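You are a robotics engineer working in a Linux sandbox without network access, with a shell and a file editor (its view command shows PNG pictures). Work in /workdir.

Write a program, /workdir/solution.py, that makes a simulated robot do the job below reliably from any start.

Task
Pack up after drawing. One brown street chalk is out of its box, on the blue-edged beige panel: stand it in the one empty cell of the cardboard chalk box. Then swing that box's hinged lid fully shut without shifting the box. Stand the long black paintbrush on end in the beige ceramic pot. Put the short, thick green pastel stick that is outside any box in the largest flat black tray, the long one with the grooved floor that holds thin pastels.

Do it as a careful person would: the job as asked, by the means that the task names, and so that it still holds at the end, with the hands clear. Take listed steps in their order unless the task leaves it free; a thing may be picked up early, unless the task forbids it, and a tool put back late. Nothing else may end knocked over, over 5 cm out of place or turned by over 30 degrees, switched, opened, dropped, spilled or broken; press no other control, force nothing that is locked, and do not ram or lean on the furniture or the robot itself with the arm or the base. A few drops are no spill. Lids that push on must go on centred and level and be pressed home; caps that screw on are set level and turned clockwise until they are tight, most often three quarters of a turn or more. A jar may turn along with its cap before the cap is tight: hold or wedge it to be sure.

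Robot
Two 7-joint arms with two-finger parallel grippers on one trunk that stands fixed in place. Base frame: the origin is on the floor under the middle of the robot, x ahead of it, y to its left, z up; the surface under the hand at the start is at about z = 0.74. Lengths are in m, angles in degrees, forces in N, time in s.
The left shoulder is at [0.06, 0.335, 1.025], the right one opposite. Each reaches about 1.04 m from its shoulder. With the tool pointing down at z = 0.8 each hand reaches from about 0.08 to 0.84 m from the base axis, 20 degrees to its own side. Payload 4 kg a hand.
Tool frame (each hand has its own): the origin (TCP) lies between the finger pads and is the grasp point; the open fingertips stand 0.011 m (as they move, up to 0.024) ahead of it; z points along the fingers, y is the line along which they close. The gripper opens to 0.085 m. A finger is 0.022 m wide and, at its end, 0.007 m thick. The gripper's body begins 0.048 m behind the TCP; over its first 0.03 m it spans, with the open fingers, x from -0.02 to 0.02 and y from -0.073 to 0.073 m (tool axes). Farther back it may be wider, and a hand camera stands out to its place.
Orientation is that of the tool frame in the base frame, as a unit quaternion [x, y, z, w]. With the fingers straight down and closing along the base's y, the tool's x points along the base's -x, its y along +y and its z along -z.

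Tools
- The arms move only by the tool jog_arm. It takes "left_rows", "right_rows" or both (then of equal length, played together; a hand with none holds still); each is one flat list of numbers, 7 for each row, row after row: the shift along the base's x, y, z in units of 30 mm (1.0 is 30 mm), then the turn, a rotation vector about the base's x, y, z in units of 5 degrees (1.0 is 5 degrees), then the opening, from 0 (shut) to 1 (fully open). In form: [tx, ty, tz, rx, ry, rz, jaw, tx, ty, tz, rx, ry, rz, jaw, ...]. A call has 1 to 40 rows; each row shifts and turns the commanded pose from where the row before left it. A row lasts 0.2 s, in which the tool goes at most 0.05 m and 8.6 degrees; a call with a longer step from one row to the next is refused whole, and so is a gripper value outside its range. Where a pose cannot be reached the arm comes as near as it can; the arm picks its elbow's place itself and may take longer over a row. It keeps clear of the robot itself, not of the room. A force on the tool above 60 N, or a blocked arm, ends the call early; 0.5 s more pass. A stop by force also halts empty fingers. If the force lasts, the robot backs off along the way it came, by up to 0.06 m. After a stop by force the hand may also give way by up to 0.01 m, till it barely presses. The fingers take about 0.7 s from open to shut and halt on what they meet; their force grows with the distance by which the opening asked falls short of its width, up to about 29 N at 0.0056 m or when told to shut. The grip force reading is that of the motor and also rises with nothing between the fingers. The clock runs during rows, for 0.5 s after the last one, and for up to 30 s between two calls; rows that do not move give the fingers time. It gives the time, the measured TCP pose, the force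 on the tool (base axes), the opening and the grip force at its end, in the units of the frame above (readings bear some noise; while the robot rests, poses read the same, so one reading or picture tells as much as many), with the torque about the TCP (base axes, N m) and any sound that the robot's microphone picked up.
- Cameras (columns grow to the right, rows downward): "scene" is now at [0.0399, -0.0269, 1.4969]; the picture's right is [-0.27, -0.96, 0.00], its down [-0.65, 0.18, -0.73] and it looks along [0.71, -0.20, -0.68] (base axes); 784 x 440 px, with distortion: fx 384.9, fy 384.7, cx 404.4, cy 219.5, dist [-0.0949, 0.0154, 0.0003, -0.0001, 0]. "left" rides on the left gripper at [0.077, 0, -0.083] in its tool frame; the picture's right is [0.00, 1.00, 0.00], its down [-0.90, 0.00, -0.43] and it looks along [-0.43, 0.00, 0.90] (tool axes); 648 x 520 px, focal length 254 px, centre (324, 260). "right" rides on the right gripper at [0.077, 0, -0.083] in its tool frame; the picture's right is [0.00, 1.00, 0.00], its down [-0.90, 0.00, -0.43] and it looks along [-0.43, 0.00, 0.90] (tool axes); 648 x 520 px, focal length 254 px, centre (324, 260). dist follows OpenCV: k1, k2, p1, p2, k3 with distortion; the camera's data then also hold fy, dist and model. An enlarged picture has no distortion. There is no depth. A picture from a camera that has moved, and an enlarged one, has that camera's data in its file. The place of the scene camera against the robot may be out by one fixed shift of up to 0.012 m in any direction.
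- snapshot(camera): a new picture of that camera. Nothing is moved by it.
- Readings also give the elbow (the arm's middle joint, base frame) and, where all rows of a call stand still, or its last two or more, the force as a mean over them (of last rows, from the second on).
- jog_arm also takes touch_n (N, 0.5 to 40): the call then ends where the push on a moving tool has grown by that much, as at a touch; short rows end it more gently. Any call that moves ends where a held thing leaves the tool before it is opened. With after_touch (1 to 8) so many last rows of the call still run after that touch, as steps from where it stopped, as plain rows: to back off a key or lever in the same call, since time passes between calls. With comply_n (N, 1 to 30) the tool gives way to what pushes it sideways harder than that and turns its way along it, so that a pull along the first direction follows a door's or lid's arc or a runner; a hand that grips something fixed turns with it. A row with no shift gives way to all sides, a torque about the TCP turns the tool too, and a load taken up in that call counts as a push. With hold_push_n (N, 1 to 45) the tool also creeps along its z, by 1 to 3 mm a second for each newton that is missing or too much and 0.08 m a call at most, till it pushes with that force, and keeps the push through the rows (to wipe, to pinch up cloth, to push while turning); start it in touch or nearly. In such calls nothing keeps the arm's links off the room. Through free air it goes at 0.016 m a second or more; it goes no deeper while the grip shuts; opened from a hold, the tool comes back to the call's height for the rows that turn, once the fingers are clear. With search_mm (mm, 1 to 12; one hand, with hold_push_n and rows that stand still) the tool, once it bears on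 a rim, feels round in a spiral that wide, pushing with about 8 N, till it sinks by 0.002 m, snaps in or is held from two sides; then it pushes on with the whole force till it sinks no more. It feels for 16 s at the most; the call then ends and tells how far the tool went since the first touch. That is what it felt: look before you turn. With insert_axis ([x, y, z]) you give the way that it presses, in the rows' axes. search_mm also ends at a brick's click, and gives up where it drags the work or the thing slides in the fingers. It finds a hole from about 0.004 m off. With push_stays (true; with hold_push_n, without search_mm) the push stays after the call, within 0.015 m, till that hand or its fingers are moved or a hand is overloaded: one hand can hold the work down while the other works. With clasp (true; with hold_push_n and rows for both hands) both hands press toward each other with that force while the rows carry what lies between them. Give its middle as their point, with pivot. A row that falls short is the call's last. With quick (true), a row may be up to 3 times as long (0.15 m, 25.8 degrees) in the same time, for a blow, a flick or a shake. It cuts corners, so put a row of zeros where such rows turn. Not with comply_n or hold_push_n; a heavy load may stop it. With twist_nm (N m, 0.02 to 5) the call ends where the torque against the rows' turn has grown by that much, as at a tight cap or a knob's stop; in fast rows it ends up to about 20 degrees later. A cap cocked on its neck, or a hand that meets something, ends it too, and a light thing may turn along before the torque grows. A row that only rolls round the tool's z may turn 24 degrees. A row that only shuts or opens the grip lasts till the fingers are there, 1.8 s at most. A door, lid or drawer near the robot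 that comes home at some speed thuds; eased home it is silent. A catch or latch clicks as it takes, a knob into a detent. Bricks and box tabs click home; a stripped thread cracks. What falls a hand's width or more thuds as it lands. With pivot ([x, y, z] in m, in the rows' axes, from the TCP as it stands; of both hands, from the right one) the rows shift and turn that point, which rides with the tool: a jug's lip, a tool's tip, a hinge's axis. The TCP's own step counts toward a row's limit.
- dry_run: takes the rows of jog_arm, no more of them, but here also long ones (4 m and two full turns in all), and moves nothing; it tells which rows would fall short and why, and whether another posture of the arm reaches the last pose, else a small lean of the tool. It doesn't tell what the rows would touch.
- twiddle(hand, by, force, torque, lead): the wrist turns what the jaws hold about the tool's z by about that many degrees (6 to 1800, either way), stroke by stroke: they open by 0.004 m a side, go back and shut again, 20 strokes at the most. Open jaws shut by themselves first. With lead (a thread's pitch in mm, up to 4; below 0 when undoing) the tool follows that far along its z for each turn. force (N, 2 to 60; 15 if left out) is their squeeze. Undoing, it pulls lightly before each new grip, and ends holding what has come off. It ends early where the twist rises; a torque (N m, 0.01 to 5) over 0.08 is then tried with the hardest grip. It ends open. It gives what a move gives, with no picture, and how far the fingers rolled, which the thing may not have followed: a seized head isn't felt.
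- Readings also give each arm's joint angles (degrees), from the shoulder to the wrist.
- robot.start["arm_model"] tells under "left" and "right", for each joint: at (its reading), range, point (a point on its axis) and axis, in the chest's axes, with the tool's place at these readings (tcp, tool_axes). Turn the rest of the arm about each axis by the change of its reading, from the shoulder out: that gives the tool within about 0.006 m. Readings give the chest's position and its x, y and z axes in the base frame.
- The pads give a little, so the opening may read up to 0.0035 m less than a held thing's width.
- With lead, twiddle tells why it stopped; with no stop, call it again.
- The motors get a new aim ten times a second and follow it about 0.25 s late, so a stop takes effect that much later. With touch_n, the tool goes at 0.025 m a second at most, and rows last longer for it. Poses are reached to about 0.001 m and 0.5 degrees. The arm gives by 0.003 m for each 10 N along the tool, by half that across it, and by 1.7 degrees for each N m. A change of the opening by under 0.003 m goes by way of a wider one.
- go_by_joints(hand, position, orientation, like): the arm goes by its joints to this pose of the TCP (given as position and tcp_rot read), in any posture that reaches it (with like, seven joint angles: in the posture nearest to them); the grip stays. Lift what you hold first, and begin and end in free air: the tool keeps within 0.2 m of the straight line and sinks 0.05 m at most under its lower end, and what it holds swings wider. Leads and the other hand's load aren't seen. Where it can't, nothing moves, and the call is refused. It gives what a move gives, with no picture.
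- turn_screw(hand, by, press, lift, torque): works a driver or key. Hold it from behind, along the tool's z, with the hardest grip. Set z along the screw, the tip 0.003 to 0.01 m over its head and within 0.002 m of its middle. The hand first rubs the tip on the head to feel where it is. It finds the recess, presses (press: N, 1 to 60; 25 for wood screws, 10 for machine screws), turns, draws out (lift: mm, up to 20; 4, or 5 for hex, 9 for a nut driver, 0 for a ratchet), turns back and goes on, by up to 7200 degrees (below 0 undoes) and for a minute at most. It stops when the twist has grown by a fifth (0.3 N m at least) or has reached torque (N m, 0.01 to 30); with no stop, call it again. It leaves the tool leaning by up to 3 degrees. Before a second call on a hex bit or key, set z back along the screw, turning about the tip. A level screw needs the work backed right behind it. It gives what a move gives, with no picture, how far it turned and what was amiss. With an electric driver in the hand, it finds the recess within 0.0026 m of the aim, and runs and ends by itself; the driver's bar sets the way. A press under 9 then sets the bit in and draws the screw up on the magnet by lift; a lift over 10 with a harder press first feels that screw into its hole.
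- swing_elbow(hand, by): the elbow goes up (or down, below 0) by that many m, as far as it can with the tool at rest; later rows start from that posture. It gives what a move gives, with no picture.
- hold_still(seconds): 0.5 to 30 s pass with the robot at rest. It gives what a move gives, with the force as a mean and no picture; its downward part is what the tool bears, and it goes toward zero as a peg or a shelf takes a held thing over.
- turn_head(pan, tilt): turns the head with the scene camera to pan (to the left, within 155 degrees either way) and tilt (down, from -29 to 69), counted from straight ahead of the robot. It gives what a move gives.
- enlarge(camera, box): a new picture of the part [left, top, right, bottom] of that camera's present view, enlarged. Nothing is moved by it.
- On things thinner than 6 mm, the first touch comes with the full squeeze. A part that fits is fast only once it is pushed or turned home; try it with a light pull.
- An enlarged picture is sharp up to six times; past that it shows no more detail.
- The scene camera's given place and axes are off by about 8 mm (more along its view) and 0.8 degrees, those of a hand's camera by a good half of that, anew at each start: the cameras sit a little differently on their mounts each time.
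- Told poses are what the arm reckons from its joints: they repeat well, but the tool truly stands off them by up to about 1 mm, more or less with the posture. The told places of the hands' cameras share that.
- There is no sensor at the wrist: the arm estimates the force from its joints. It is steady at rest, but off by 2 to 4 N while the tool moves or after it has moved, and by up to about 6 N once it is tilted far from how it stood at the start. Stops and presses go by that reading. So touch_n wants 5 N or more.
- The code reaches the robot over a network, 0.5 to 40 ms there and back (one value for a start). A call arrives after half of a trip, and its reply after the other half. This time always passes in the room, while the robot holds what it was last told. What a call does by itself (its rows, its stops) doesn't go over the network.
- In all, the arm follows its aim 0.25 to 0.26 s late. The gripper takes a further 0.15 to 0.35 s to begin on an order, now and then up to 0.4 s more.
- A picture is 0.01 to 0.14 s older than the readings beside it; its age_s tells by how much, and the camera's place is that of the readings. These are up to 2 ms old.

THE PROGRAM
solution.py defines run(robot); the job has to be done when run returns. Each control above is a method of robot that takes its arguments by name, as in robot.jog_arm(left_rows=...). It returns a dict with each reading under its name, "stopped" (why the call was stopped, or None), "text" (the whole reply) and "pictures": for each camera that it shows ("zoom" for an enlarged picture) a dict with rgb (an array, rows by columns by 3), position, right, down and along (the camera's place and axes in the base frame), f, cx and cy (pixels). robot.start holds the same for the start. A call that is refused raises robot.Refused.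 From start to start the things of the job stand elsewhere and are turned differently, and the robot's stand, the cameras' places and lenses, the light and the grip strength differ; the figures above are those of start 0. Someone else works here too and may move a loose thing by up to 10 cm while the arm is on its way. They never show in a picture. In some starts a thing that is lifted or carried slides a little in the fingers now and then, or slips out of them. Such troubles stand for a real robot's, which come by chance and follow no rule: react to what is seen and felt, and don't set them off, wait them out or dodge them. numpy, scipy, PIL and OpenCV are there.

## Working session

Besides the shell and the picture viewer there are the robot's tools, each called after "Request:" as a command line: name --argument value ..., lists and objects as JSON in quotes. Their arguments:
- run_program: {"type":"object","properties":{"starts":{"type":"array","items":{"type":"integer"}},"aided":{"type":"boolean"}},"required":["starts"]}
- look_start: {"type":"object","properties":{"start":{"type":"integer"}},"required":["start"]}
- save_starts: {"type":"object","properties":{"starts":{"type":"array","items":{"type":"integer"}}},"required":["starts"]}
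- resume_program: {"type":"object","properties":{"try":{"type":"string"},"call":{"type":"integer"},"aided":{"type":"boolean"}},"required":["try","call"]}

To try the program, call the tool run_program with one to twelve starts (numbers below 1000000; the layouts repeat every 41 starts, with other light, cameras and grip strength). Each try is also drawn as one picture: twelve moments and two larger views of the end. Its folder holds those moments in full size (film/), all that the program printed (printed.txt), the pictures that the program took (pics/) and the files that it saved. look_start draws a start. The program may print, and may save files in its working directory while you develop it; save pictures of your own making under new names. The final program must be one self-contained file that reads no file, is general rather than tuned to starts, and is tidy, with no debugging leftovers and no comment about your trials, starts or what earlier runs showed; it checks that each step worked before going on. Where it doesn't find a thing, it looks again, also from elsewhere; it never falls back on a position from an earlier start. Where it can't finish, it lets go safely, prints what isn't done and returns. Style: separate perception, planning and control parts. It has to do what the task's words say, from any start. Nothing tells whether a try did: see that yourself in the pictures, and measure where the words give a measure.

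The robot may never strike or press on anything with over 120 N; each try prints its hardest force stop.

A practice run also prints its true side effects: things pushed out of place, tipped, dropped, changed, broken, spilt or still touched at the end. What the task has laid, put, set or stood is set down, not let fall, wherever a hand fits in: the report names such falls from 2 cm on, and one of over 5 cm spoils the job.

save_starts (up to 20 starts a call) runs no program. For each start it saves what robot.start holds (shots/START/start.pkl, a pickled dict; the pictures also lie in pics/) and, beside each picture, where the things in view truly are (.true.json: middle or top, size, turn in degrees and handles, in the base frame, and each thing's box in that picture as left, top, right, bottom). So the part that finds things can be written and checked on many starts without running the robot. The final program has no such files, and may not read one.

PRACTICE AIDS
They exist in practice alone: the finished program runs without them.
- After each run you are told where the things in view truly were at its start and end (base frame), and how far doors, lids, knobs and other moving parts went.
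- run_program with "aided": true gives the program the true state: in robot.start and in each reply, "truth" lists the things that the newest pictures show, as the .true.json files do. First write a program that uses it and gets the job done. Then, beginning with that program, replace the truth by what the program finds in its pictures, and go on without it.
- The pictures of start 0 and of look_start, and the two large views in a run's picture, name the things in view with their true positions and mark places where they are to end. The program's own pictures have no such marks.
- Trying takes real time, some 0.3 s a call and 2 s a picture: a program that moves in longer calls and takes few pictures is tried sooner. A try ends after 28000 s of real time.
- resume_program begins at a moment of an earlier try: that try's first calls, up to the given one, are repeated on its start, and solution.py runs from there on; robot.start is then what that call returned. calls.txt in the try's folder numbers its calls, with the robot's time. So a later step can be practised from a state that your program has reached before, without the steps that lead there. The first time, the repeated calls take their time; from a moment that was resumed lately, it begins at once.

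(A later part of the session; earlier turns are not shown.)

```bash
cd /workdir; mkdir -p dev; cat > dev/tab.py <<'E'
import json,glob,pickle,sys,os
import numpy as np
def truth(s):
    out={}
    for c in ('scene','left','right'):
        for t in json.load(open(f'/workdir/shots/{s}/pics/000_{c}.true.json'))['things']:
            n=t['name']
            if n=='street chalk' and t['tilt']>45: n='sc%s'%t['centre']
            out.setdefault(n,t)
    return out
if __name__=='__main__':
  ss=sorted(int(x) for x in os.listdir('/workdir/shots'))
  for n in ['street chalk','empty cell of the chalk box','chalk box lid','bristle brush','pencil pot','soft half stick','slotted pastel tray','electric pencil sharpener']:
    print(n)
    for s in ss:
        t=truth(s).get(n)
        print('  ',s,t and {k:v for k,v in t.items() if k not in('name','box','moves','shut_open')})
  print(set(k for s in ss for k in truth(s) if not k.startswith('sc')))
E
python3 dev/tab.py | cut -c1-190
```

```text
street chalk
   0 {'centre': [0.969, 0.212, 0.761], 'size': [0.071, 0.025, 0.025], 'yaw': -135.0, 'tilt': 0, 'foot_top_z': [0.749, 0.774]}
   1 {'centre': [0.969, 0.212, 0.761], 'size': [0.071, 0.025, 0.025], 'yaw': -135.0, 'tilt': 0, 'foot_top_z': [0.749, 0.774]}
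   2 {'centre': [0.969, 0.212, 0.761], 'size': [0.071, 0.025, 0.025], 'yaw': -135.0, 'tilt': 0, 'foot_top_z': [0.749, 0.774]}
   3 {'centre': [1.004, 0.177, 0.761], 'size': [0.071, 0.025, 0.025], 'yaw': -135.0, 'tilt': 0, 'foot_top_z': [0.749, 0.774]}
   4 {'centre': [0.969, 0.212, 0.761], 'size': [0.071, 0.025, 0.025], 'yaw': -135.0, 'tilt': 0, 'foot_top_z': [0.749, 0.774]}
   5 {'centre': [0.969, 0.212, 0.761], 'size': [0.071, 0.025, 0.025], 'yaw': -135.0, 'tilt': 0, 'foot_top_z': [0.749, 0.774]}
   6 {'centre': [0.969, 0.212, 0.761], 'size': [0.071, 0.025, 0.025], 'yaw': -135.0, 'tilt': 0, 'foot_top_z': [0.749, 0.774]}
   7 {'centre': [0.969, 0.212, 0.761], 'size': [0.071, 0.025, 0.025], 'yaw': -135.0, 'tilt': 0, 'foot_top_z': [0.749, 0.774]}
   8 {'centre': [0.969, 0.212, 0.761], 'size': [0.071, 0.025, 0.025], 'yaw': -135.0, 'tilt': 0, 'foot_top_z': [0.749, 0.774]}
   9 {'centre': [0.969, 0.212, 0.761], 'size': [0.071, 0.025, 0.025], 'yaw': -135.0, 'tilt': 0, 'foot_top_z': [0.749, 0.774]}
   10 {'centre': [0.969, 0.212, 0.761], 'size': [0.071, 0.025, 0.025], 'yaw': -135.0, 'tilt': 0, 'foot_top_z': [0.749, 0.774]}
   11 {'centre': [0.969, 0.212, 0.761], 'size': [0.071, 0.025, 0.025], 'yaw': -135.0, 'tilt': 0, 'foot_top_z': [0.749, 0.774]}
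   12 {'centre': [0.969, 0.212, 0.761], 'size': [0.071, 0.025, 0.025], 'yaw': -135.0, 'tilt': 0, 'foot_top_z': [0.749, 0.774]}
   13 {'centre': [0.969, 0.142, 0.761], 'size': [0.071, 0.025, 0.025], 'yaw': -135.0, 'tilt': 0, 'foot_top_z': [0.749, 0.774]}
   14 {'centre': [0.969, 0.142, 0.761], 'size': [0.071, 0.025, 0.025], 'yaw': -135.0, 'tilt': 0, 'foot_top_z': [0.749, 0.774]}
   15 {'centre': [0.969, 0.212, 0.761], 'size': [0.071, 0.025, 0.025], 'yaw': -135.0, 'tilt': 0, 'foot_top_z': [0.749, 0.774]}
   16 {'centre': [0.969, 0.212, 0.761], 'size': [0.071, 0.025, 0.025], 'yaw': -135.0, 'tilt': 0, 'foot_top_z': [0.749, 0.774]}
   17 {'centre': [0.969, 0.212, 0.761], 'size': [0.071, 0.025, 0.025], 'yaw': -135.0, 'tilt': 0, 'foot_top_z': [0.749, 0.774]}
   18 {'centre': [0.969, 0.212, 0.761], 'size': [0.071, 0.025, 0.025], 'yaw': -135.0, 'tilt': 0, 'foot_top_z': [0.749, 0.774]}
   19 {'centre': [0.969, 0.212, 0.761], 'size': [0.071, 0.025, 0.025], 'yaw': -135.0, 'tilt': 0, 'foot_top_z': [0.749, 0.774]}
   20 {'centre': [1.004, 0.248, 0.761], 'size': [0.071, 0.025, 0.025], 'yaw': -135.0, 'tilt': 0, 'foot_top_z': [0.749, 0.774]}
   21 {'centre': [0.969, 0.212, 0.761], 'size': [0.071, 0.025, 0.025], 'yaw': -135.0, 'tilt': 0, 'foot_top_z': [0.749, 0.774]}
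   22 {'centre': [0.969, 0.212, 0.761], 'size': [0.071, 0.025, 0.025], 'yaw': -135.0, 'tilt': 0, 'foot_top_z': [0.749, 0.774]}
   23 {'centre': [0.969, 0.142, 0.761], 'size': [0.071, 0.025, 0.025], 'yaw': -135.0, 'tilt': 0, 'foot_top_z': [0.749, 0.774]}
   24 {'centre': [0.969, 0.212, 0.761], 'size': [0.071, 0.025, 0.025], 'yaw': -135.0, 'tilt': 0, 'foot_top_z': [0.749, 0.774]}
   25 {'centre': [0.969, 0.212, 0.761], 'size': [0.071, 0.025, 0.025], 'yaw': -135.0, 'tilt': 0, 'foot_top_z': [0.749, 0.774]}
   26 {'centre': [0.969, 0.142, 0.761], 'size': [0.071, 0.025, 0.025], 'yaw': -135.0, 'tilt': 0, 'foot_top_z': [0.749, 0.774]}
   27 {'centre': [0.969, 0.212, 0.761], 'size': [0.071, 0.025, 0.025], 'yaw': -135.0, 'tilt': 0, 'foot_top_z': [0.749, 0.774]}
   28 {'centre': [1.004, 0.177, 0.761], 'size': [0.071, 0.025, 0.025], 'yaw': -135.0, 'tilt': 0, 'foot_top_z': [0.749, 0.774]}
   29 {'centre': [0.969, 0.212, 0.761], 'size': [0.071, 0.025, 0.025], 'yaw': -135.0, 'tilt': 0, 'foot_top_z': [0.749, 0.774]}
empty cell of the chalk box
   0 {'top': [0.641, 0.178, 0.743], 'size': [0.028, 0.027], 'yaw': -135.0}
   1 {'top': [0.641, 0.178, 0.743], 'size': [0.028, 0.027], 'yaw': -135.0}
   2 None
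   3 {'top': [0.677, 0.143, 0.743], 'size': [0.028, 0.027], 'yaw': -135.0}
   4 {'top': [0.641, 0.178, 0.743], 'size': [0.028, 0.027], 'yaw': -135.0}
   5 {'top': [0.641, 0.178, 0.743], 'size': [0.028, 0.027], 'yaw': -135.0}
   6 {'top': [0.641, 0.178, 0.743], 'size': [0.028, 0.027], 'yaw': -135.0}
   7 {'top': [0.641, 0.178, 0.743], 'size': [0.028, 0.027], 'yaw': -135.0}
   8 {'top': [0.641, 0.178, 0.743], 'size': [0.028, 0.027], 'yaw': -135.0}
   9 {'top': [0.641, 0.178, 0.743], 'size': [0.028, 0.027], 'yaw': -135.0}
   10 {'top': [0.641, 0.178, 0.743], 'size': [0.028, 0.027], 'yaw': -135.0}
   11 {'top': [0.641, 0.178, 0.743], 'size': [0.028, 0.027], 'yaw': -135.0}
   12 {'top': [0.641, 0.178, 0.743], 'size': [0.028, 0.027], 'yaw': -135.0}
   13 {'top': [0.641, 0.107, 0.743], 'size': [0.028, 0.027], 'yaw': -135.0}
   14 {'top': [0.641, 0.107, 0.743], 'size': [0.028, 0.027], 'yaw': -135.0}
   15 {'top': [0.641, 0.178, 0.743], 'size': [0.028, 0.027], 'yaw': -135.0}
   16 {'top': [0.641, 0.178, 0.743], 'size': [0.028, 0.027], 'yaw': -135.0}
   17 {'top': [0.641, 0.178, 0.743], 'size': [0.028, 0.027], 'yaw': -135.0}
   18 {'top': [0.641, 0.178, 0.743], 'size': [0.028, 0.027], 'yaw': -135.0}
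   19 {'top': [0.641, 0.178, 0.743], 'size': [0.028, 0.027], 'yaw': -135.0}
   20 None
   21 {'top': [0.641, 0.178, 0.743], 'size': [0.028, 0.027], 'yaw': -135.0}
   22 {'top': [0.641, 0.178, 0.743], 'size': [0.028, 0.027], 'yaw': -135.0}
   23 {'top': [0.641, 0.107, 0.743], 'size': [0.028, 0.027], 'yaw': -135.0}
   24 {'top': [0.641, 0.178, 0.743], 'size': [0.028, 0.027], 'yaw': -135.0}
   25 {'top': [0.641, 0.178, 0.743], 'size': [0.028, 0.027], 'yaw': -135.0}
   26 {'top': [0.641, 0.107, 0.743], 'size': [0.028, 0.027], 'yaw': -135.0}
   27 {'top': [0.641, 0.178, 0.743], 'size': [0.028, 0.027], 'yaw': -135.0}
   28 {'top': [0.677, 0.143, 0.743], 'size': [0.028, 0.027], 'yaw': -135.0}
   29 {'top': [0.641, 0.178, 0.743], 'size': [0.028, 0.027], 'yaw': -135.0}
chalk box lid
   0 {'centre': [0.7, 0.078, 0.875], 'handles': [[0.707, 0.071, 0.928]], 'axis': [0.71, 0.71, 0.0], 'pivot': [0.691, 0.086, 0.816], 'now': 101.0}
   1 {'centre': [0.7, 0.078, 0.875], 'handles': [[0.707, 0.071, 0.928]], 'axis': [0.71, 0.71, 0.0], 'pivot': [0.691, 0.087, 0.816], 'now': 101.0}
   2 {'centre': [0.7, 0.078, 0.875], 'handles': [[0.707, 0.071, 0.928]], 'axis': [0.71, 0.71, 0.0], 'pivot': [0.691, 0.086, 0.816], 'now': 101.0}
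   3 {'centre': [0.735, 0.043, 0.875], 'handles': [[0.742, 0.036, 0.928]], 'axis': [0.71, 0.71, 0.0], 'pivot': [0.727, 0.051, 0.816], 'now': 101.0}
   4 {'centre': [0.7, 0.078, 0.875], 'handles': [[0.707, 0.071, 0.928]], 'axis': [0.71, 0.71, 0.0], 'pivot': [0.691, 0.087, 0.816], 'now': 101.0}
   5 {'centre': [0.7, 0.078, 0.875], 'handles': [[0.707, 0.071, 0.928]], 'axis': [0.71, 0.71, 0.0], 'pivot': [0.691, 0.087, 0.816], 'now': 101.0}
   6 {'centre': [0.7, 0.078, 0.875], 'handles': [[0.707, 0.071, 0.928]], 'axis': [0.71, 0.71, 0.0], 'pivot': [0.691, 0.087, 0.816], 'now': 101.0}
   7 {'centre': [0.7, 0.078, 0.875], 'handles': [[0.707, 0.071, 0.928]], 'axis': [0.71, 0.71, 0.0], 'pivot': [0.691, 0.087, 0.816], 'now': 101.0}
   8 {'centre': [0.7, 0.078, 0.875], 'handles': [[0.707, 0.071, 0.928]], 'axis': [0.71, 0.71, 0.0], 'pivot': [0.691, 0.087, 0.816], 'now': 101.0}
   9 {'centre': [0.7, 0.078, 0.875], 'handles': [[0.707, 0.071, 0.928]], 'axis': [0.71, 0.71, 0.0], 'pivot': [0.691, 0.087, 0.816], 'now': 101.0}
   10 {'centre': [0.7, 0.078, 0.875], 'handles': [[0.707, 0.071, 0.928]], 'axis': [0.71, 0.71, 0.0], 'pivot': [0.691, 0.087, 0.816], 'now': 101.0}
   11 {'centre': [0.7, 0.078, 0.875], 'handles': [[0.707, 0.071, 0.928]], 'axis': [0.71, 0.71, 0.0], 'pivot': [0.691, 0.087, 0.816], 'now': 101.0}
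   12 {'centre': [0.7, 0.078, 0.875], 'handles': [[0.707, 0.071, 0.928]], 'axis': [0.71, 0.71, 0.0], 'pivot': [0.691, 0.086, 0.816], 'now': 101.0}
   13 {'centre': [0.7, 0.008, 0.875], 'handles': [[0.707, 0.0, 0.928]], 'axis': [0.71, 0.71, 0.0], 'pivot': [0.691, 0.016, 0.816], 'now': 101.0}
   14 {'centre': [0.7, 0.008, 0.875], 'handles': [[0.707, 0.0, 0.928]], 'axis': [0.71, 0.71, 0.0], 'pivot': [0.691, 0.016, 0.816], 'now': 101.0}
   15 {'centre': [0.7, 0.078, 0.875], 'handles': [[0.707, 0.071, 0.928]], 'axis': [0.71, 0.71, 0.0], 'pivot': [0.691, 0.087, 0.816], 'now': 101.0}
   16 {'centre': [0.7, 0.078, 0.875], 'handles': [[0.707, 0.071, 0.928]], 'axis': [0.71, 0.71, 0.0], 'pivot': [0.691, 0.087, 0.816], 'now': 101.0}
   17 {'centre': [0.7, 0.078, 0.875], 'handles': [[0.707, 0.071, 0.928]], 'axis': [0.71, 0.71, 0.0], 'pivot': [0.691, 0.087, 0.816], 'now': 101.0}
   18 {'centre': [0.7, 0.078, 0.875], 'handles': [[0.707, 0.071, 0.928]], 'axis': [0.71, 0.71, 0.0], 'pivot': [0.691, 0.087, 0.816], 'now': 101.0}
   19 {'centre': [0.7, 0.078, 0.875], 'handles': [[0.707, 0.071, 0.928]], 'axis': [0.71, 0.71, 0.0], 'pivot': [0.691, 0.087, 0.816], 'now': 101.0}
   20 {'centre': [0.735, 0.114, 0.875], 'handles': [[0.742, 0.107, 0.928]], 'axis': [0.71, 0.71, 0.0], 'pivot': [0.727, 0.122, 0.816], 'now': 101.0}
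   21 {'centre': [0.7, 0.078, 0.875], 'handles': [[0.707, 0.071, 0.928]], 'axis': [0.71, 0.71, 0.0], 'pivot': [0.691, 0.087, 0.816], 'now': 101.0}
   22 {'centre': [0.7, 0.078, 0.875], 'handles': [[0.707, 0.071, 0.928]], 'axis': [0.71, 0.71, 0.0], 'pivot': [0.691, 0.087, 0.816], 'now': 101.0}
   23 {'centre': [0.7, 0.008, 0.875], 'handles': [[0.707, 0.0, 0.928]], 'axis': [0.71, 0.71, 0.0], 'pivot': [0.691, 0.016, 0.816], 'now': 101.0}
   24 {'centre': [0.7, 0.078, 0.875], 'handles': [[0.707, 0.071, 0.928]], 'axis': [0.71, 0.71, 0.0], 'pivot': [0.691, 0.087, 0.816], 'now': 101.0}
   25 {'centre': [0.7, 0.078, 0.875], 'handles': [[0.707, 0.071, 0.928]], 'axis': [0.71, 0.71, 0.0], 'pivot': [0.691, 0.087, 0.816], 'now': 101.0}
   26 {'centre': [0.7, 0.008, 0.875], 'handles': [[0.707, 0.0, 0.928]], 'axis': [0.71, 0.71, 0.0], 'pivot': [0.691, 0.016, 0.816], 'now': 101.0}
   27 {'centre': [0.7, 0.078, 0.875], 'handles': [[0.707, 0.071, 0.928]], 'axis': [0.71, 0.71, 0.0], 'pivot': [0.691, 0.087, 0.816], 'now': 101.0}
   28 {'centre': [0.735, 0.043, 0.875], 'handles': [[0.742, 0.036, 0.928]], 'axis': [0.71, 0.71, 0.0], 'pivot': [0.727, 0.051, 0.816], 'now': 101.0}
   29 {'centre': [0.7, 0.078, 0.875], 'handles': [[0.707, 0.071, 0.928]], 'axis': [0.71, 0.71, 0.0], 'pivot': [0.691, 0.087, 0.816], 'now': 101.0}
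bristle brush
   0 {'centre': [0.677, -0.121, 0.746], 'size': [0.22, 0.012, 0.012], 'yaw': -127.0, 'tilt': 0, 'foot_top_z': [0.74, 0.752]}
   1 {'centre': [0.679, -0.099, 0.746], 'size': [0.22, 0.012, 0.012], 'yaw': -132.0, 'tilt': 0, 'foot_top_z': [0.74, 0.752]}
   2 {'centre': [0.718, -0.09, 0.746], 'size': [0.22, 0.012, 0.012], 'yaw': -133.0, 'tilt': 0, 'foot_top_z': [0.74, 0.752]}
   3 {'centre': [0.714, -0.134, 0.746], 'size': [0.22, 0.012, 0.012], 'yaw': -132.0, 'tilt': 0, 'foot_top_z': [0.74, 0.752]}
   4 {'centre': [0.518, -0.082, 0.746], 'size': [0.22, 0.012, 0.012], 'yaw': 44.0, 'tilt': 0, 'foot_top_z': [0.74, 0.752]}
   5 {'centre': [0.679, -0.099, 0.746], 'size': [0.22, 0.012, 0.012], 'yaw': -132.0, 'tilt': 0, 'foot_top_z': [0.74, 0.752]}
   6 {'centre': [0.679, -0.099, 0.746], 'size': [0.22, 0.012, 0.012], 'yaw': -132.0, 'tilt': 0, 'foot_top_z': [0.74, 0.752]}
   7 {'centre': [0.679, -0.099, 0.746], 'size': [0.22, 0.012, 0.012], 'yaw': -132.0, 'tilt': 0, 'foot_top_z': [0.74, 0.752]}
   8 {'centre': [0.679, -0.099, 0.746], 'size': [0.22, 0.012, 0.012], 'yaw': -132.0, 'tilt': 0, 'foot_top_z': [0.74, 0.752]}
   9 {'centre': [0.679, -0.099, 0.746], 'size': [0.22, 0.012, 0.012], 'yaw': -132.0, 'tilt': 0, 'foot_top_z': [0.74, 0.752]}
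   10 {'centre': [0.679, -0.099, 0.746], 'size': [0.22, 0.012, 0.012], 'yaw': -132.0, 'tilt': 0, 'foot_top_z': [0.74, 0.752]}
   11 {'centre': [0.532, -0.072, 0.746], 'size': [0.22, 0.012, 0.012], 'yaw': 133.0, 'tilt': 0, 'foot_top_z': [0.74, 0.752]}
   12 {'centre': [0.702, -0.095, 0.746], 'size': [0.22, 0.012, 0.012], 'yaw': 38.0, 'tilt': 0, 'foot_top_z': [0.74, 0.752]}
   13 {'centre': [0.679, -0.17, 0.746], 'size': [0.22, 0.012, 0.012], 'yaw': -132.0, 'tilt': 0, 'foot_top_z': [0.74, 0.752]}
   14 {'centre': [0.679, -0.17, 0.746], 'size': [0.22, 0.012, 0.012], 'yaw': -132.0, 'tilt': 0, 'foot_top_z': [0.74, 0.752]}
   15 {'centre': [0.682, -0.125, 0.746], 'size': [0.22, 0.012, 0.012], 'yaw': 41.0, 'tilt': 0, 'foot_top_z': [0.74, 0.752]}
   16 {'centre': [0.679, -0.099, 0.746], 'size': [0.22, 0.012, 0.012], 'yaw': -132.0, 'tilt': 0, 'foot_top_z': [0.74, 0.752]}
   17 {'centre': [0.679, -0.099, 0.746], 'size': [0.22, 0.012, 0.012], 'yaw': -132.0, 'tilt': 0, 'foot_top_z': [0.74, 0.752]}
   18 {'centre': [0.555, -0.128, 0.746], 'size': [0.22, 0.012, 0.012], 'yaw': 138.0, 'tilt': 0, 'foot_top_z': [0.74, 0.752]}
   19 {'centre': [0.508, -0.028, 0.746], 'size': [0.22, 0.012, 0.012], 'yaw': 30.0, 'tilt': 0, 'foot_top_z': [0.74, 0.752]}
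   20 {'centre': [0.714, -0.064, 0.746], 'size': [0.22, 0.012, 0.012], 'yaw': -132.0, 'tilt': 0, 'foot_top_z': [0.74, 0.752]}
   21 {'centre': [0.491, -0.089, 0.746], 'size': [0.22, 0.012, 0.012], 'yaw': 114.0, 'tilt': 0, 'foot_top_z': [0.74, 0.752]}
   22 {'centre': [0.679, -0.099, 0.746], 'size': [0.22, 0.012, 0.012], 'yaw': -132.0, 'tilt': 0, 'foot_top_z': [0.74, 0.752]}
   23 {'centre': [0.679, -0.17, 0.746], 'size': [0.22, 0.012, 0.012], 'yaw': -132.0, 'tilt': 0, 'foot_top_z': [0.74, 0.752]}
   24 {'centre': [0.543, -0.097, 0.746], 'size': [0.22, 0.012, 0.012], 'yaw': 136.0, 'tilt': 0, 'foot_top_z': [0.74, 0.752]}
   25 {'centre': [0.679, -0.099, 0.746], 'size': [0.22, 0.012, 0.012], 'yaw': -132.0, 'tilt': 0, 'foot_top_z': [0.74, 0.752]}
   26 {'centre': [0.679, -0.17, 0.746], 'size': [0.22, 0.012, 0.012], 'yaw': -132.0, 'tilt': 0, 'foot_top_z': [0.74, 0.752]}
   27 {'centre': [0.679, -0.099, 0.746], 'size': [0.22, 0.012, 0.012], 'yaw': -132.0, 'tilt': 0, 'foot_top_z': [0.74, 0.752]}
   28 {'centre': [0.689, -0.153, 0.746], 'size': [0.22, 0.012, 0.012], 'yaw': -136.0, 'tilt': 0, 'foot_top_z': [0.74, 0.752]}
   29 {'centre': [0.679, -0.099, 0.746], 'size': [0.22, 0.012, 0.012], 'yaw': -132.0, 'tilt': 0, 'foot_top_z': [0.74, 0.752]}
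pencil pot
   0 {'centre': [0.945, -0.206, 0.788], 'size': [0.074, 0.072, 0.095], 'yaw': 56.0, 'tilt': 0, 'foot_top_z': [0.74, 0.835]}
   1 {'centre': [0.986, -0.129, 0.788], 'size': [0.074, 0.072, 0.095], 'yaw': -78.0, 'tilt': 0, 'foot_top_z': [0.74, 0.835]}
   2 {'centre': [0.966, -0.211, 0.788], 'size': [0.074, 0.072, 0.095], 'yaw': 9.0, 'tilt': 0, 'foot_top_z': [0.74, 0.835]}
   3 {'centre': [0.974, -0.132, 0.788], 'size': [0.074, 0.072, 0.095], 'yaw': -135.0, 'tilt': 0, 'foot_top_z': [0.74, 0.835]}
   4 {'centre': [0.916, -0.235, 0.788], 'size': [0.074, 0.072, 0.095], 'yaw': 133.0, 'tilt': 0, 'foot_top_z': [0.74, 0.835]}
   5 {'centre': [1.012, -0.259, 0.788], 'size': [0.074, 0.072, 0.095], 'yaw': 170.0, 'tilt': 0, 'foot_top_z': [0.74, 0.835]}
   6 {'centre': [1.009, -0.241, 0.788], 'size': [0.074, 0.072, 0.095], 'yaw': 158.0, 'tilt': 0, 'foot_top_z': [0.74, 0.835]}
   7 {'centre': [0.984, -0.246, 0.788], 'size': [0.074, 0.072, 0.095], 'yaw': 40.0, 'tilt': 0, 'foot_top_z': [0.74, 0.835]}
   8 {'centre': [0.96, -0.222, 0.788], 'size': [0.074, 0.072, 0.095], 'yaw': 17.0, 'tilt': 0, 'foot_top_z': [0.74, 0.835]}
   9 {'centre': [0.955, -0.288, 0.788], 'size': [0.074, 0.072, 0.095], 'yaw': -174.0, 'tilt': 0, 'foot_top_z': [0.74, 0.835]}
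   10 {'centre': [0.979, -0.137, 0.788], 'size': [0.074, 0.072, 0.095], 'yaw': -174.0, 'tilt': 0, 'foot_top_z': [0.74, 0.835]}
   11 {'centre': [0.958, -0.289, 0.788], 'size': [0.074, 0.072, 0.095], 'yaw': 5.0, 'tilt': 0, 'foot_top_z': [0.74, 0.835]}
   12 {'centre': [0.965, -0.262, 0.788], 'size': [0.074, 0.072, 0.095], 'yaw': -116.0, 'tilt': 0, 'foot_top_z': [0.74, 0.835]}
   13 {'centre': [0.934, -0.306, 0.788], 'size': [0.074, 0.072, 0.095], 'yaw': -85.0, 'tilt': 0, 'foot_top_z': [0.74, 0.835]}
   14 {'centre': [0.997, -0.298, 0.788], 'size': [0.074, 0.072, 0.095], 'yaw': 36.0, 'tilt': 0, 'foot_top_z': [0.74, 0.835]}
   15 {'centre': [0.952, -0.235, 0.788], 'size': [0.074, 0.072, 0.095], 'yaw': 111.0, 'tilt': 0, 'foot_top_z': [0.74, 0.835]}
   16 {'centre': [0.974, -0.2, 0.788], 'size': [0.074, 0.072, 0.095], 'yaw': 179.0, 'tilt': 0, 'foot_top_z': [0.74, 0.835]}
   17 {'centre': [0.951, -0.193, 0.788], 'size': [0.074, 0.072, 0.095], 'yaw': -66.0, 'tilt': 0, 'foot_top_z': [0.74, 0.835]}
   18 {'centre': [0.974, -0.171, 0.788], 'size': [0.074, 0.072, 0.095], 'yaw': 31.0, 'tilt': 0, 'foot_top_z': [0.74, 0.835]}
   19 {'centre': [0.972, -0.184, 0.788], 'size': [0.074, 0.072, 0.095], 'yaw': 46.0, 'tilt': 0, 'foot_top_z': [0.74, 0.835]}
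   20 {'centre': [0.947, -0.206, 0.788], 'size': [0.074, 0.072, 0.095], 'yaw': 148.0, 'tilt': 0, 'foot_top_z': [0.74, 0.835]}
   21 {'centre': [0.972, -0.206, 0.788], 'size': [0.074, 0.072, 0.095], 'yaw': -8.0, 'tilt': 0, 'foot_top_z': [0.74, 0.835]}
   22 {'centre': [0.974, -0.247, 0.788], 'size': [0.074, 0.072, 0.095], 'yaw': -80.0, 'tilt': 0, 'foot_top_z': [0.74, 0.835]}
   23 {'centre': [0.972, -0.331, 0.788], 'size': [0.074, 0.072, 0.095], 'yaw': -64.0, 'tilt': 0, 'foot_top_z': [0.74, 0.835]}
   24 {'centre': [0.964, -0.131, 0.788], 'size': [0.074, 0.072, 0.095], 'yaw': -40.0, 'tilt': 0, 'foot_top_z': [0.74, 0.835]}
   25 {'centre': [0.949, -0.184, 0.788], 'size': [0.074, 0.072, 0.095], 'yaw': 41.0, 'tilt': 0, 'foot_top_z': [0.74, 0.835]}
   26 {'centre': [0.972, -0.368, 0.788], 'size': [0.074, 0.072, 0.095], 'yaw': 18.0, 'tilt': 0, 'foot_top_z': [0.74, 0.835]}
   27 {'centre': [0.973, -0.175, 0.788], 'size': [0.074, 0.072, 0.095], 'yaw': -62.0, 'tilt': 0, 'foot_top_z': [0.74, 0.835]}
   28 {'centre': [0.952, -0.266, 0.788], 'size': [0.074, 0.072, 0.095], 'yaw': -105.0, 'tilt': 0, 'foot_top_z': [0.74, 0.835]}
   29 {'centre': [0.962, -0.237, 0.788], 'size': [0.074, 0.072, 0.095], 'yaw': 138.0, 'tilt': 0, 'foot_top_z': [0.74, 0.835]}
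soft half stick
   0 {'centre': [0.479, -0.095, 0.747], 'size': [0.038, 0.014, 0.014], 'yaw': -171.0, 'tilt': 0, 'foot_top_z': [0.74, 0.754]}
   1 {'centre': [0.559, 0.181, 0.747], 'size': [0.038, 0.014, 0.014], 'yaw': 80.0, 'tilt': 0, 'foot_top_z': [0.74, 0.754]}
   2 {'centre': [0.482, -0.132, 0.747], 'size': [0.038, 0.014, 0.014], 'yaw': -78.0, 'tilt': 0, 'foot_top_z': [0.74, 0.754]}
   3 {'centre': [0.499, -0.122, 0.747], 'size': [0.038, 0.014, 0.014], 'yaw': 136.0, 'tilt': 0, 'foot_top_z': [0.74, 0.754]}
   4 {'centre': [0.505, 0.024, 0.747], 'size': [0.038, 0.014, 0.014], 'yaw': -168.0, 'tilt': 0, 'foot_top_z': [0.74, 0.754]}
   5 {'centre': [0.552, -0.018, 0.747], 'size': [0.038, 0.014, 0.014], 'yaw': -102.0, 'tilt': 0, 'foot_top_z': [0.74, 0.754]}
   6 {'centre': [0.549, -0.146, 0.747], 'size': [0.038, 0.014, 0.014], 'yaw': -150.0, 'tilt': 0, 'foot_top_z': [0.74, 0.754]}
   7 {'centre': [0.56, -0.192, 0.747], 'size': [0.038, 0.014, 0.014], 'yaw': -67.0, 'tilt': 0, 'foot_top_z': [0.74, 0.754]}
   8 {'centre': [0.532, 0.026, 0.747], 'size': [0.038, 0.014, 0.014], 'yaw': -136.0, 'tilt': 0, 'foot_top_z': [0.74, 0.754]}
   9 {'centre': [0.552, 0.036, 0.747], 'size': [0.038, 0.014, 0.014], 'yaw': 156.0, 'tilt': 0, 'foot_top_z': [0.74, 0.754]}
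   10 {'centre': [0.52, -0.073, 0.747], 'size': [0.038, 0.014, 0.014], 'yaw': -129.0, 'tilt': 0, 'foot_top_z': [0.74, 0.754]}
   11 {'centre': [0.52, 0.045, 0.747], 'size': [0.038, 0.014, 0.014], 'yaw': 142.0, 'tilt': 0, 'foot_top_z': [0.74, 0.754]}
   12 {'centre': [0.518, 0.013, 0.747], 'size': [0.038, 0.014, 0.014], 'yaw': 130.0, 'tilt': 0, 'foot_top_z': [0.74, 0.754]}
   13 {'centre': [0.414, -0.134, 0.747], 'size': [0.038, 0.014, 0.014], 'yaw': -151.0, 'tilt': 0, 'foot_top_z': [0.74, 0.754]}
   14 {'centre': [0.429, -0.027, 0.747], 'size': [0.038, 0.014, 0.014], 'yaw': -64.0, 'tilt': 0, 'foot_top_z': [0.74, 0.754]}
   15 {'centre': [0.397, 0.079, 0.747], 'size': [0.038, 0.014, 0.014], 'yaw': -108.0, 'tilt': 0, 'foot_top_z': [0.74, 0.754]}
   16 {'centre': [0.523, 0.038, 0.747], 'size': [0.038, 0.014, 0.014], 'yaw': -55.0, 'tilt': 0, 'foot_top_z': [0.74, 0.754]}
   17 {'centre': [0.41, 0.001, 0.747], 'size': [0.038, 0.014, 0.014], 'yaw': 140.0, 'tilt': 0, 'foot_top_z': [0.74, 0.754]}
   18 {'centre': [0.512, 0.183, 0.747], 'size': [0.038, 0.014, 0.014], 'yaw': -41.0, 'tilt': 0, 'foot_top_z': [0.74, 0.754]}
   19 {'centre': [0.503, 0.091, 0.747], 'size': [0.038, 0.014, 0.014], 'yaw': 116.0, 'tilt': 0, 'foot_top_z': [0.74, 0.754]}
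   20 {'centre': [0.562, -0.047, 0.747], 'size': [0.038, 0.014, 0.014], 'yaw': 21.0, 'tilt': 0, 'foot_top_z': [0.74, 0.754]}
   21 {'centre': [0.503, 0.067, 0.747], 'size': [0.038, 0.014, 0.014], 'yaw': -10.0, 'tilt': 0, 'foot_top_z': [0.74, 0.754]}
   22 {'centre': [0.479, 0.07, 0.747], 'size': [0.038, 0.014, 0.014], 'yaw': -179.0, 'tilt': 0, 'foot_top_z': [0.74, 0.754]}
   23 {'centre': [0.416, -0.124, 0.747], 'size': [0.038, 0.014, 0.014], 'yaw': 98.0, 'tilt': 0, 'foot_top_z': [0.74, 0.754]}
   24 {'centre': [0.508, 0.117, 0.747], 'size': [0.038, 0.014, 0.014], 'yaw': 28.0, 'tilt': 0, 'foot_top_z': [0.74, 0.754]}
   25 {'centre': [0.59, -0.005, 0.747], 'size': [0.038, 0.014, 0.014], 'yaw': -99.0, 'tilt': 0, 'foot_top_z': [0.74, 0.754]}
   26 {'centre': [0.436, -0.13, 0.747], 'size': [0.038, 0.014, 0.014], 'yaw': 80.0, 'tilt': 0, 'foot_top_z': [0.74, 0.754]}
   27 {'centre': [0.559, 0.033, 0.747], 'size': [0.038, 0.014, 0.014], 'yaw': -3.0, 'tilt': 0, 'foot_top_z': [0.74, 0.754]}
   28 {'centre': [0.612, -0.138, 0.747], 'size': [0.038, 0.014, 0.014], 'yaw': 134.0, 'tilt': 0, 'foot_top_z': [0.74, 0.754]}
   29 {'centre': [0.527, 0.076, 0.747], 'size': [0.038, 0.014, 0.014], 'yaw': 96.0, 'tilt': 0, 'foot_top_z': [0.74, 0.754]}
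slotted pastel tray
   0 {'top': [0.938, -0.541, 0.752], 'size': [0.23, 0.444], 'yaw': -135.0}
   1 {'top': [0.938, -0.541, 0.752], 'size': [0.23, 0.444], 'yaw': -135.0}
   2 {'top': [0.938, -0.541, 0.752], 'size': [0.23, 0.444], 'yaw': -135.0}
   3 None
   4 {'top': [0.938, -0.541, 0.752], 'size': [0.23, 0.444], 'yaw': -135.0}
   5 {'top': [0.938, -0.541, 0.752], 'size': [0.23, 0.444], 'yaw': -135.0}
   6 {'top': [0.938, -0.541, 0.752], 'size': [0.23, 0.444], 'yaw': -135.0}
   7 None
   8 {'top': [0.938, -0.541, 0.752], 'size': [0.23, 0.444], 'yaw': -135.0}
   9 {'top': [0.938, -0.541, 0.752], 'size': [0.23, 0.444], 'yaw': -135.0}
   10 {'top': [0.938, -0.541, 0.752], 'size': [0.23, 0.444], 'yaw': -135.0}
   11 {'top': [0.938, -0.541, 0.752], 'size': [0.23, 0.444], 'yaw': -135.0}
   12 {'top': [0.938, -0.541, 0.752], 'size': [0.23, 0.444], 'yaw': -135.0}
   13 {'top': [0.938, -0.611, 0.752], 'size': [0.23, 0.444], 'yaw': -135.0}
   14 {'top': [0.938, -0.611, 0.752], 'size': [0.23, 0.444], 'yaw': -135.0}
   15 {'top': [0.938, -0.541, 0.752], 'size': [0.23, 0.444], 'yaw': -135.0}
   16 {'top': [0.938, -0.541, 0.752], 'size': [0.23, 0.444], 'yaw': -135.0}
   17 {'top': [0.938, -0.541, 0.752], 'size': [0.23, 0.444], 'yaw': -135.0}
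   18 {'top': [0.938, -0.541, 0.752], 'size': [0.23, 0.444], 'yaw': -135.0}
   19 {'top': [0.938, -0.541, 0.752], 'size': [0.23, 0.444], 'yaw': -135.0}
   20 {'top': [0.974, -0.505, 0.752], 'size': [0.23, 0.444], 'yaw': -135.0}
   21 {'top': [0.938, -0.541, 0.752], 'size': [0.23, 0.444], 'yaw': -135.0}
   22 {'top': [0.938, -0.541, 0.752], 'size': [0.23, 0.444], 'yaw': -135.0}
   23 {'top': [0.938, -0.611, 0.752], 'size': [0.23, 0.444], 'yaw': -135.0}
   24 None
   25 None
   26 {'top': [0.938, -0.611, 0.752], 'size': [0.23, 0.444], 'yaw': -135.0}
   27 {'top': [0.938, -0.541, 0.752], 'size': [0.23, 0.444], 'yaw': -135.0}
   28 {'top': [0.974, -0.576, 0.752], 'size': [0.23, 0.444], 'yaw': -135.0}
   29 {'top': [0.938, -0.541, 0.752], 'size': [0.23, 0.444], 'yaw': -135.0}
electric pencil sharpener
   0 {'centre': [0.601, -0.297, 0.801], 'size': [0.092, 0.1, 0.122], 'yaw': -135.0, 'tilt': 0, 'foot_top_z': [0.74, 0.862]}
   1 {'centre': [0.601, -0.297, 0.801], 'size': [0.092, 0.1, 0.122], 'yaw': -135.0, 'tilt': 0, 'foot_top_z': [0.74, 0.862]}
   2 None
   3 None
   4 {'centre': [0.601, -0.297, 0.801], 'size': [0.092, 0.1, 0.122], 'yaw': -135.0, 'tilt': 0, 'foot_top_z': [0.74, 0.862]}
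   5 {'centre': [0.601, -0.297, 0.801], 'size': [0.092, 0.1, 0.122], 'yaw': -135.0, 'tilt': 0, 'foot_top_z': [0.74, 0.862]}
   6 {'centre': [0.601, -0.297, 0.801], 'size': [0.092, 0.1, 0.122], 'yaw': -135.0, 'tilt': 0, 'foot_top_z': [0.74, 0.862]}
   7 {'centre': [0.601, -0.297, 0.801], 'size': [0.092, 0.1, 0.122], 'yaw': -135.0, 'tilt': 0, 'foot_top_z': [0.74, 0.862]}
   8 {'centre': [0.601, -0.297, 0.801], 'size': [0.092, 0.1, 0.122], 'yaw': -135.0, 'tilt': 0, 'foot_top_z': [0.74, 0.862]}
   9 {'centre': [0.601, -0.297, 0.801], 'size': [0.092, 0.1, 0.122], 'yaw': -135.0, 'tilt': 0, 'foot_top_z': [0.74, 0.862]}
   10 None
   11 {'centre': [0.601, -0.297, 0.801], 'size': [0.092, 0.1, 0.122], 'yaw': -135.0, 'tilt': 0, 'foot_top_z': [0.74, 0.862]}
   12 {'centre': [0.601, -0.297, 0.801], 'size': [0.092, 0.1, 0.122], 'yaw': -135.0, 'tilt': 0, 'foot_top_z': [0.74, 0.862]}
   13 {'centre': [0.601, -0.368, 0.801], 'size': [0.092, 0.1, 0.122], 'yaw': -135.0, 'tilt': 0, 'foot_top_z': [0.74, 0.862]}
   14 {'centre': [0.601, -0.368, 0.801], 'size': [0.092, 0.1, 0.122], 'yaw': -135.0, 'tilt': 0, 'foot_top_z': [0.74, 0.862]}
   15 None
   16 None
   17 {'centre': [0.601, -0.297, 0.801], 'size': [0.092, 0.1, 0.122], 'yaw': -135.0, 'tilt': 0, 'foot_top_z': [0.74, 0.862]}
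   18 {'centre': [0.601, -0.297, 0.801], 'size': [0.092, 0.1, 0.122], 'yaw': -135.0, 'tilt': 0, 'foot_top_z': [0.74, 0.862]}
   19 {'centre': [0.601, -0.297, 0.801], 'size': [0.092, 0.1, 0.122], 'yaw': -135.0, 'tilt': 0, 'foot_top_z': [0.74, 0.862]}
   20 {'centre': [0.636, -0.262, 0.801], 'size': [0.092, 0.1, 0.122], 'yaw': -135.0, 'tilt': 0, 'foot_top_z': [0.74, 0.862]}
   21 {'centre': [0.601, -0.297, 0.801], 'size': [0.092, 0.1, 0.122], 'yaw': -135.0, 'tilt': 0, 'foot_top_z': [0.74, 0.862]}
   22 {'centre': [0.601, -0.297, 0.801], 'size': [0.092, 0.1, 0.122], 'yaw': -135.0, 'tilt': 0, 'foot_top_z': [0.74, 0.862]}
   23 None
   24 {'centre': [0.601, -0.297, 0.801], 'size': [0.092, 0.1, 0.122], 'yaw': -135.0, 'tilt': 0, 'foot_top_z': [0.74, 0.862]}
   25 {'centre': [0.601, -0.297, 0.801], 'size': [0.092, 0.1, 0.122], 'yaw': -135.0, 'tilt': 0, 'foot_top_z': [0.74, 0.862]}
   26 {'centre': [0.601, -0.368, 0.801], 'size': [0.092, 0.1, 0.122], 'yaw': -135.0, 'tilt': 0, 'foot_top_z': [0.74, 0.862]}
   27 {'centre': [0.601, -0.297, 0.801], 'size': [0.092, 0.1, 0.122], 'yaw': -135.0, 'tilt': 0, 'foot_top_z': [0.74, 0.862]}
   28 {'centre': [0.636, -0.332, 0.801], 'size': [0.092, 0.1, 0.122], 'yaw': -135.0, 'tilt': 0, 'foot_top_z': [0.74, 0.862]}
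   29 {'centre': [0.601, -0.297, 0.801], 'size': [0.092, 0.1, 0.122], 'yaw': -135.0, 'tilt': 0, 'foot_top_z': [0.74, 0.862]}
{'shavings tray', 'slotted pastel tray', 'street chalk', 'chalk box lid', 'soft half stick', 'pencil pot', 'electric pencil sharpener', 'sanding paddle', 'empty cell of the chalk box', 'bris
```

```bash
cd /workdir; cat > dev/mont.py <<'E'
import pickle,sys,numpy as np,cv2
def load(s): return pickle.load(open(f'/workdir/shots/{s}/start.pkl','rb'))
def mont(ims,cols):
    h=max(i.shape[0] for i in ims); w=max(i.shape[1] for i in ims)
    rows=(len(ims)+cols-1)//cols
    o=np.zeros((rows*h,cols*w,3),np.uint8)
    for k,i in enumerate(ims):
        if i.ndim==2: i=np.dstack([i]*3)
        o[k//cols*h:k//cols*h+i.shape[0],k%cols*w:k%cols*w+i.shape[1]]=i
    return o
def save(p,rgb): cv2.imwrite(p,rgb[...,::-1] if rgb.ndim==3 else rgb)
if __name__=='__main__':
    cam=sys.argv[1]; ss=[int(x) for x in sys.argv[3:]]
    ims=[]
    for s in ss:
        i=load(s)['pictures'][cam]['rgb'].copy(); cv2.putText(i,str(s),(5,25),0,0.8,(255,255,0),2); ims.append(i)
    save('/tmp/m.png',mont(ims,int(sys.argv[2])))
E
python3 dev/mont.py scene 2 1 2 3 4 11 13; python3 -c "
import sys; sys.path.insert(0,'dev')
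from tab import *
print(set(k for s in range(30) for k in truth(s) if not k.startswith('sc')))
for s in range(30):
    for k,v in truth(s).items():
        if k in ('sanding paddle',): print(s,v)
"|cut -c1-400
```

```text
{'soft half stick', 'empty cell of the chalk box', 'bristle brush', 'electric pencil sharpener', 'pencil pot', 'sanding paddle', 'street chalk', 'shavings tray', 'slotted pastel tray', 'chalk box lid'}
20 {'name': 'sanding paddle', 'centre': [0.694, -0.001, 0.743], 'size': [0.15, 0.034, 0.007], 'yaw': -132.0, 'tilt': 0, 'foot_top_z': [0.74, 0.747], 'box': [371, 279, 420, 312]}
24 {'name': 'sanding paddle', 'centre': [0.659, -0.037, 0.743], 'size': [0.15, 0.034, 0.007], 'yaw': -132.0, 'tilt': 0, 'foot_top_z': [0.74, 0.747], 'box': [351, 219, 401, 251]}
```

View /tmp/m.png

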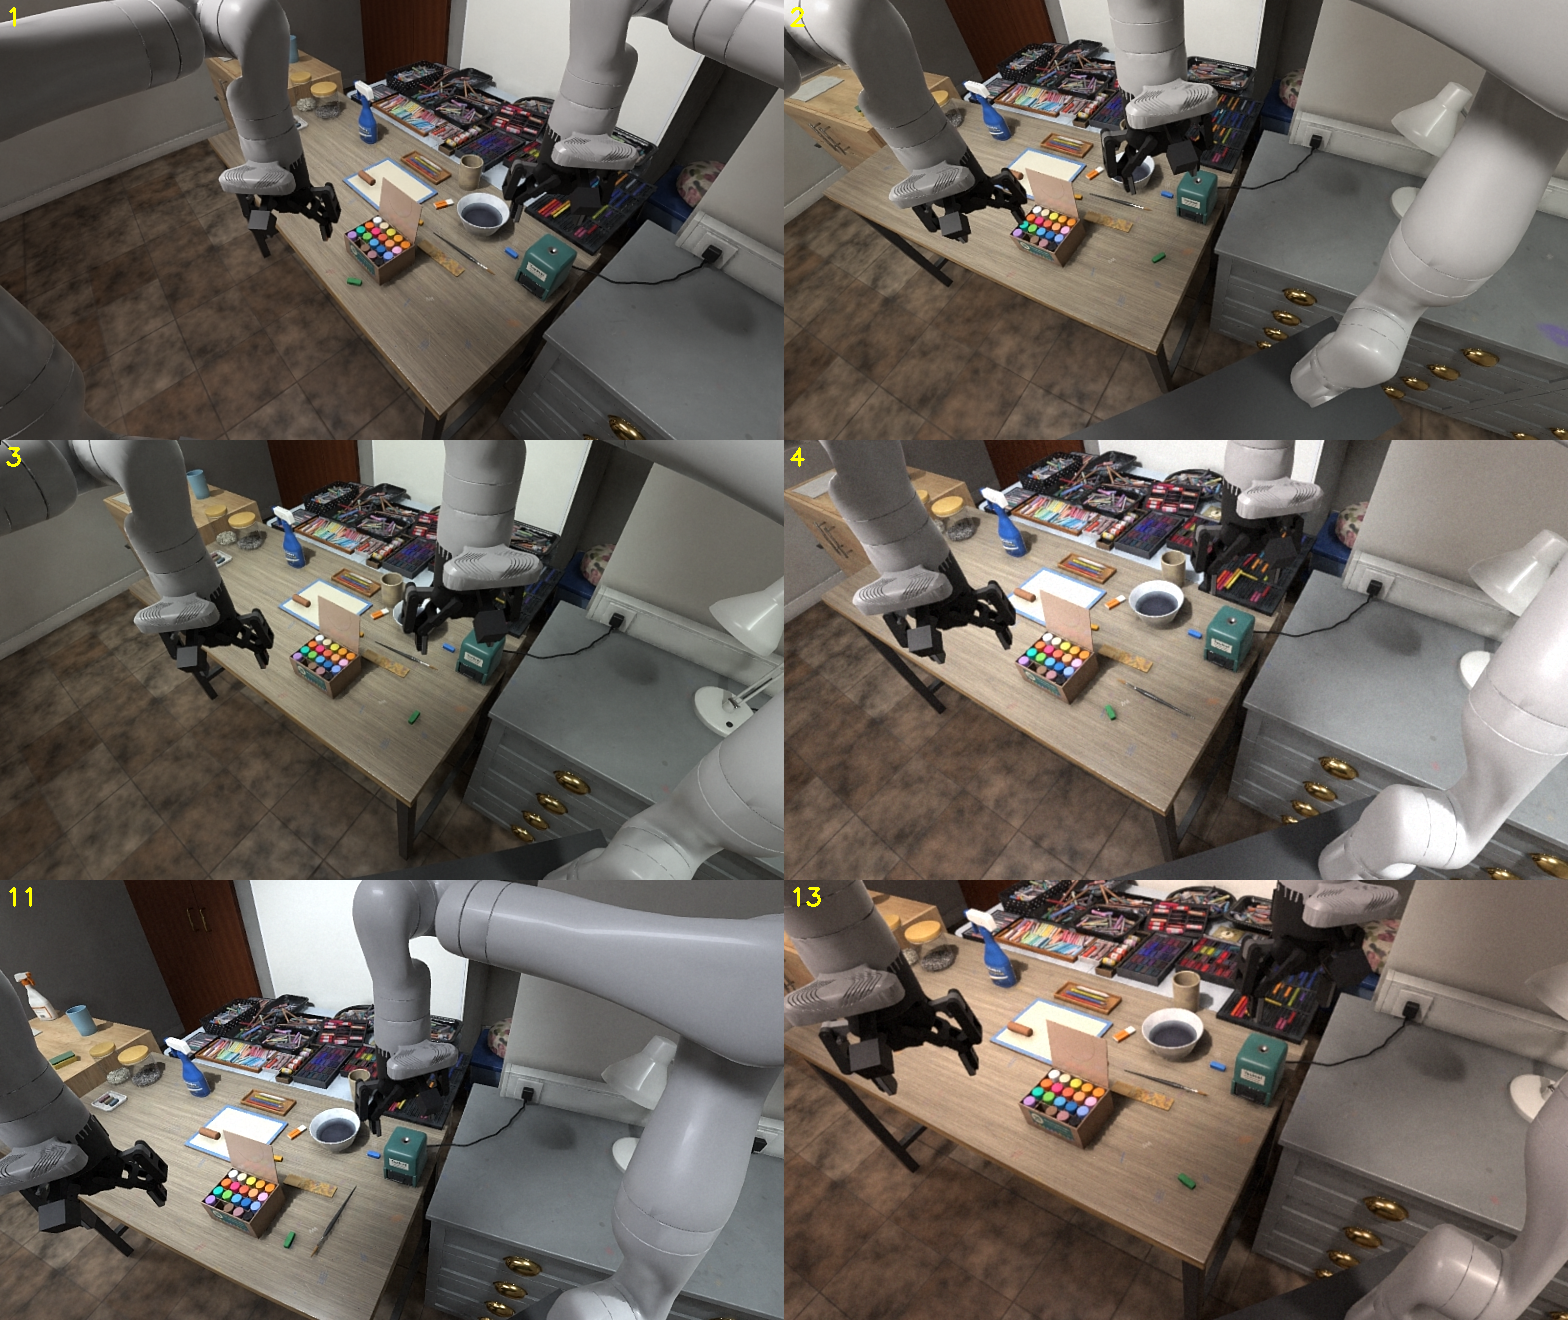

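```bash
cd /workdir; cat > dev/base.py <<'E'
import numpy as np, cv2, pickle
from scipy.spatial.transform import Rotation as Rot
def unit(v):
    v=np.asarray(v,float); return v/np.linalg.norm(v)
def frame(z,x):
    z=unit(z); x=unit(np.asarray(x,float)-z*np.dot(x,z)); return np.column_stack([x,np.cross(z,x),z])
def aim(head,dip,cam_up=True):
    h=np.radians(head); d=np.radians(dip)
    z=np.array([np.cos(h)*np.cos(d),np.sin(h)*np.cos(d),-np.sin(d)])
    x=np.array([np.cos(h)*np.sin(d),np.sin(h)*np.sin(d),np.cos(d)])
    return frame(z,x if cam_up else -x)
class Ctl:
    def __init__(s,robot):
        s.r=robot; s.last=robot.start; s.jaw={'left':1.,'right':1.}; s.n=0
    def pose(s,h): return np.array(s.last[h+'_position']),Rot.from_quat(s.last[h+'_tcp_rot']).as_matrix()
    def move(s,h,p,R=None,jaw=None,step=0.04,turn=8,**kw):
        p0,R0=s.pose(h); R=R0 if R is None else R
        if jaw is not None: s.jaw[h]=jaw
        rv=Rot.from_matrix(R@R0.T).as_rotvec(degrees=True); d=np.array(p)-p0
        n=int(max(1,np.ceil(np.linalg.norm(d)/step),np.ceil(np.linalg.norm(rv)/turn)))
        row=list(d/n/0.03)+list(rv/n/5)+[s.jaw[h]]
        while n>0:
            k=min(n,40); n-=k
            s.last=s.r.jog_arm(**{h+'_rows':[float(x) for x in row]*k},**kw)
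        p1,R1=s.pose(h)
        print(h,'to',np.round(p,3),'err',np.round(p1-p,4),round(np.degrees(Rot.from_matrix(R1@R.T).magnitude()),1),'q',s.last[h+'_joint angles'],'elb',s.last[h+'_elbow'],s.last['stopped'])
        return s.last
    def keep(s,name,rep):
        pickle.dump(rep,open(f'{name}.pkl','wb'))
E
cat dev/base.py > solution.py; cat >> solution.py <<'E'
def run(robot):
    c=Ctl(robot)
    r=c.move('left',[0.35,0.5,1.1]); print(r.keys(), r['pictures'].keys()); print(r['text'])
    r=c.move('right',[0.25,-0.45,1.1])
    for i,(pan,tilt) in enumerate([(-70,30),(50,30),(-12,40)]):
        r=robot.turn_head(pan=pan,tilt=tilt); c.keep(f'head{i}',r); print(r['pictures'].keys())
    print(r['text'])
    r=robot.snapshot(camera='scene'); print(r['text']); print(r.keys())
    r=robot.enlarge(camera='scene',box=[200,100,600,325]); c.keep('z0',r); print(r['text']); print({k:(v if k!='rgb' else v.shape) for k,v in r['pictures']['zoom'].items()})
    r=robot.enlarge(camera='scene',box=[220,170,380,320]); c.keep('z1',r);print({k:(v if k!='rgb' else v.shape) for k,v in r['pictures']['zoom'].items()})
    r=robot.enlarge(camera='scene',box=[440,120,620,260]); c.keep('z2',r)
    r=c.move('left',[0.62,0.2,1.0],aim(0,90,False)); c.keep('l0',r)
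    r=robot.enlarge(camera='left',box=[150,100,450,400]); c.keep('l0z',r);print({k:(v if k!='rgb' else v.shape) for k,v in r['pictures']['zoom'].items()})
    r=c.move('left',[0.45,0.3,1.05],aim(0,90,False))
    r=c.move('right',[0.7,-0.35,1.05],aim(0,90,False)); c.keep('r0',r)
    r=robot.enlarge(camera='right',box=[150,200,450,450]); c.keep('r0z',r)
    print(robot.dry_run(left_rows=[15,0,-5,0,-9,0,1]))
E
```

```text
(no output)
```

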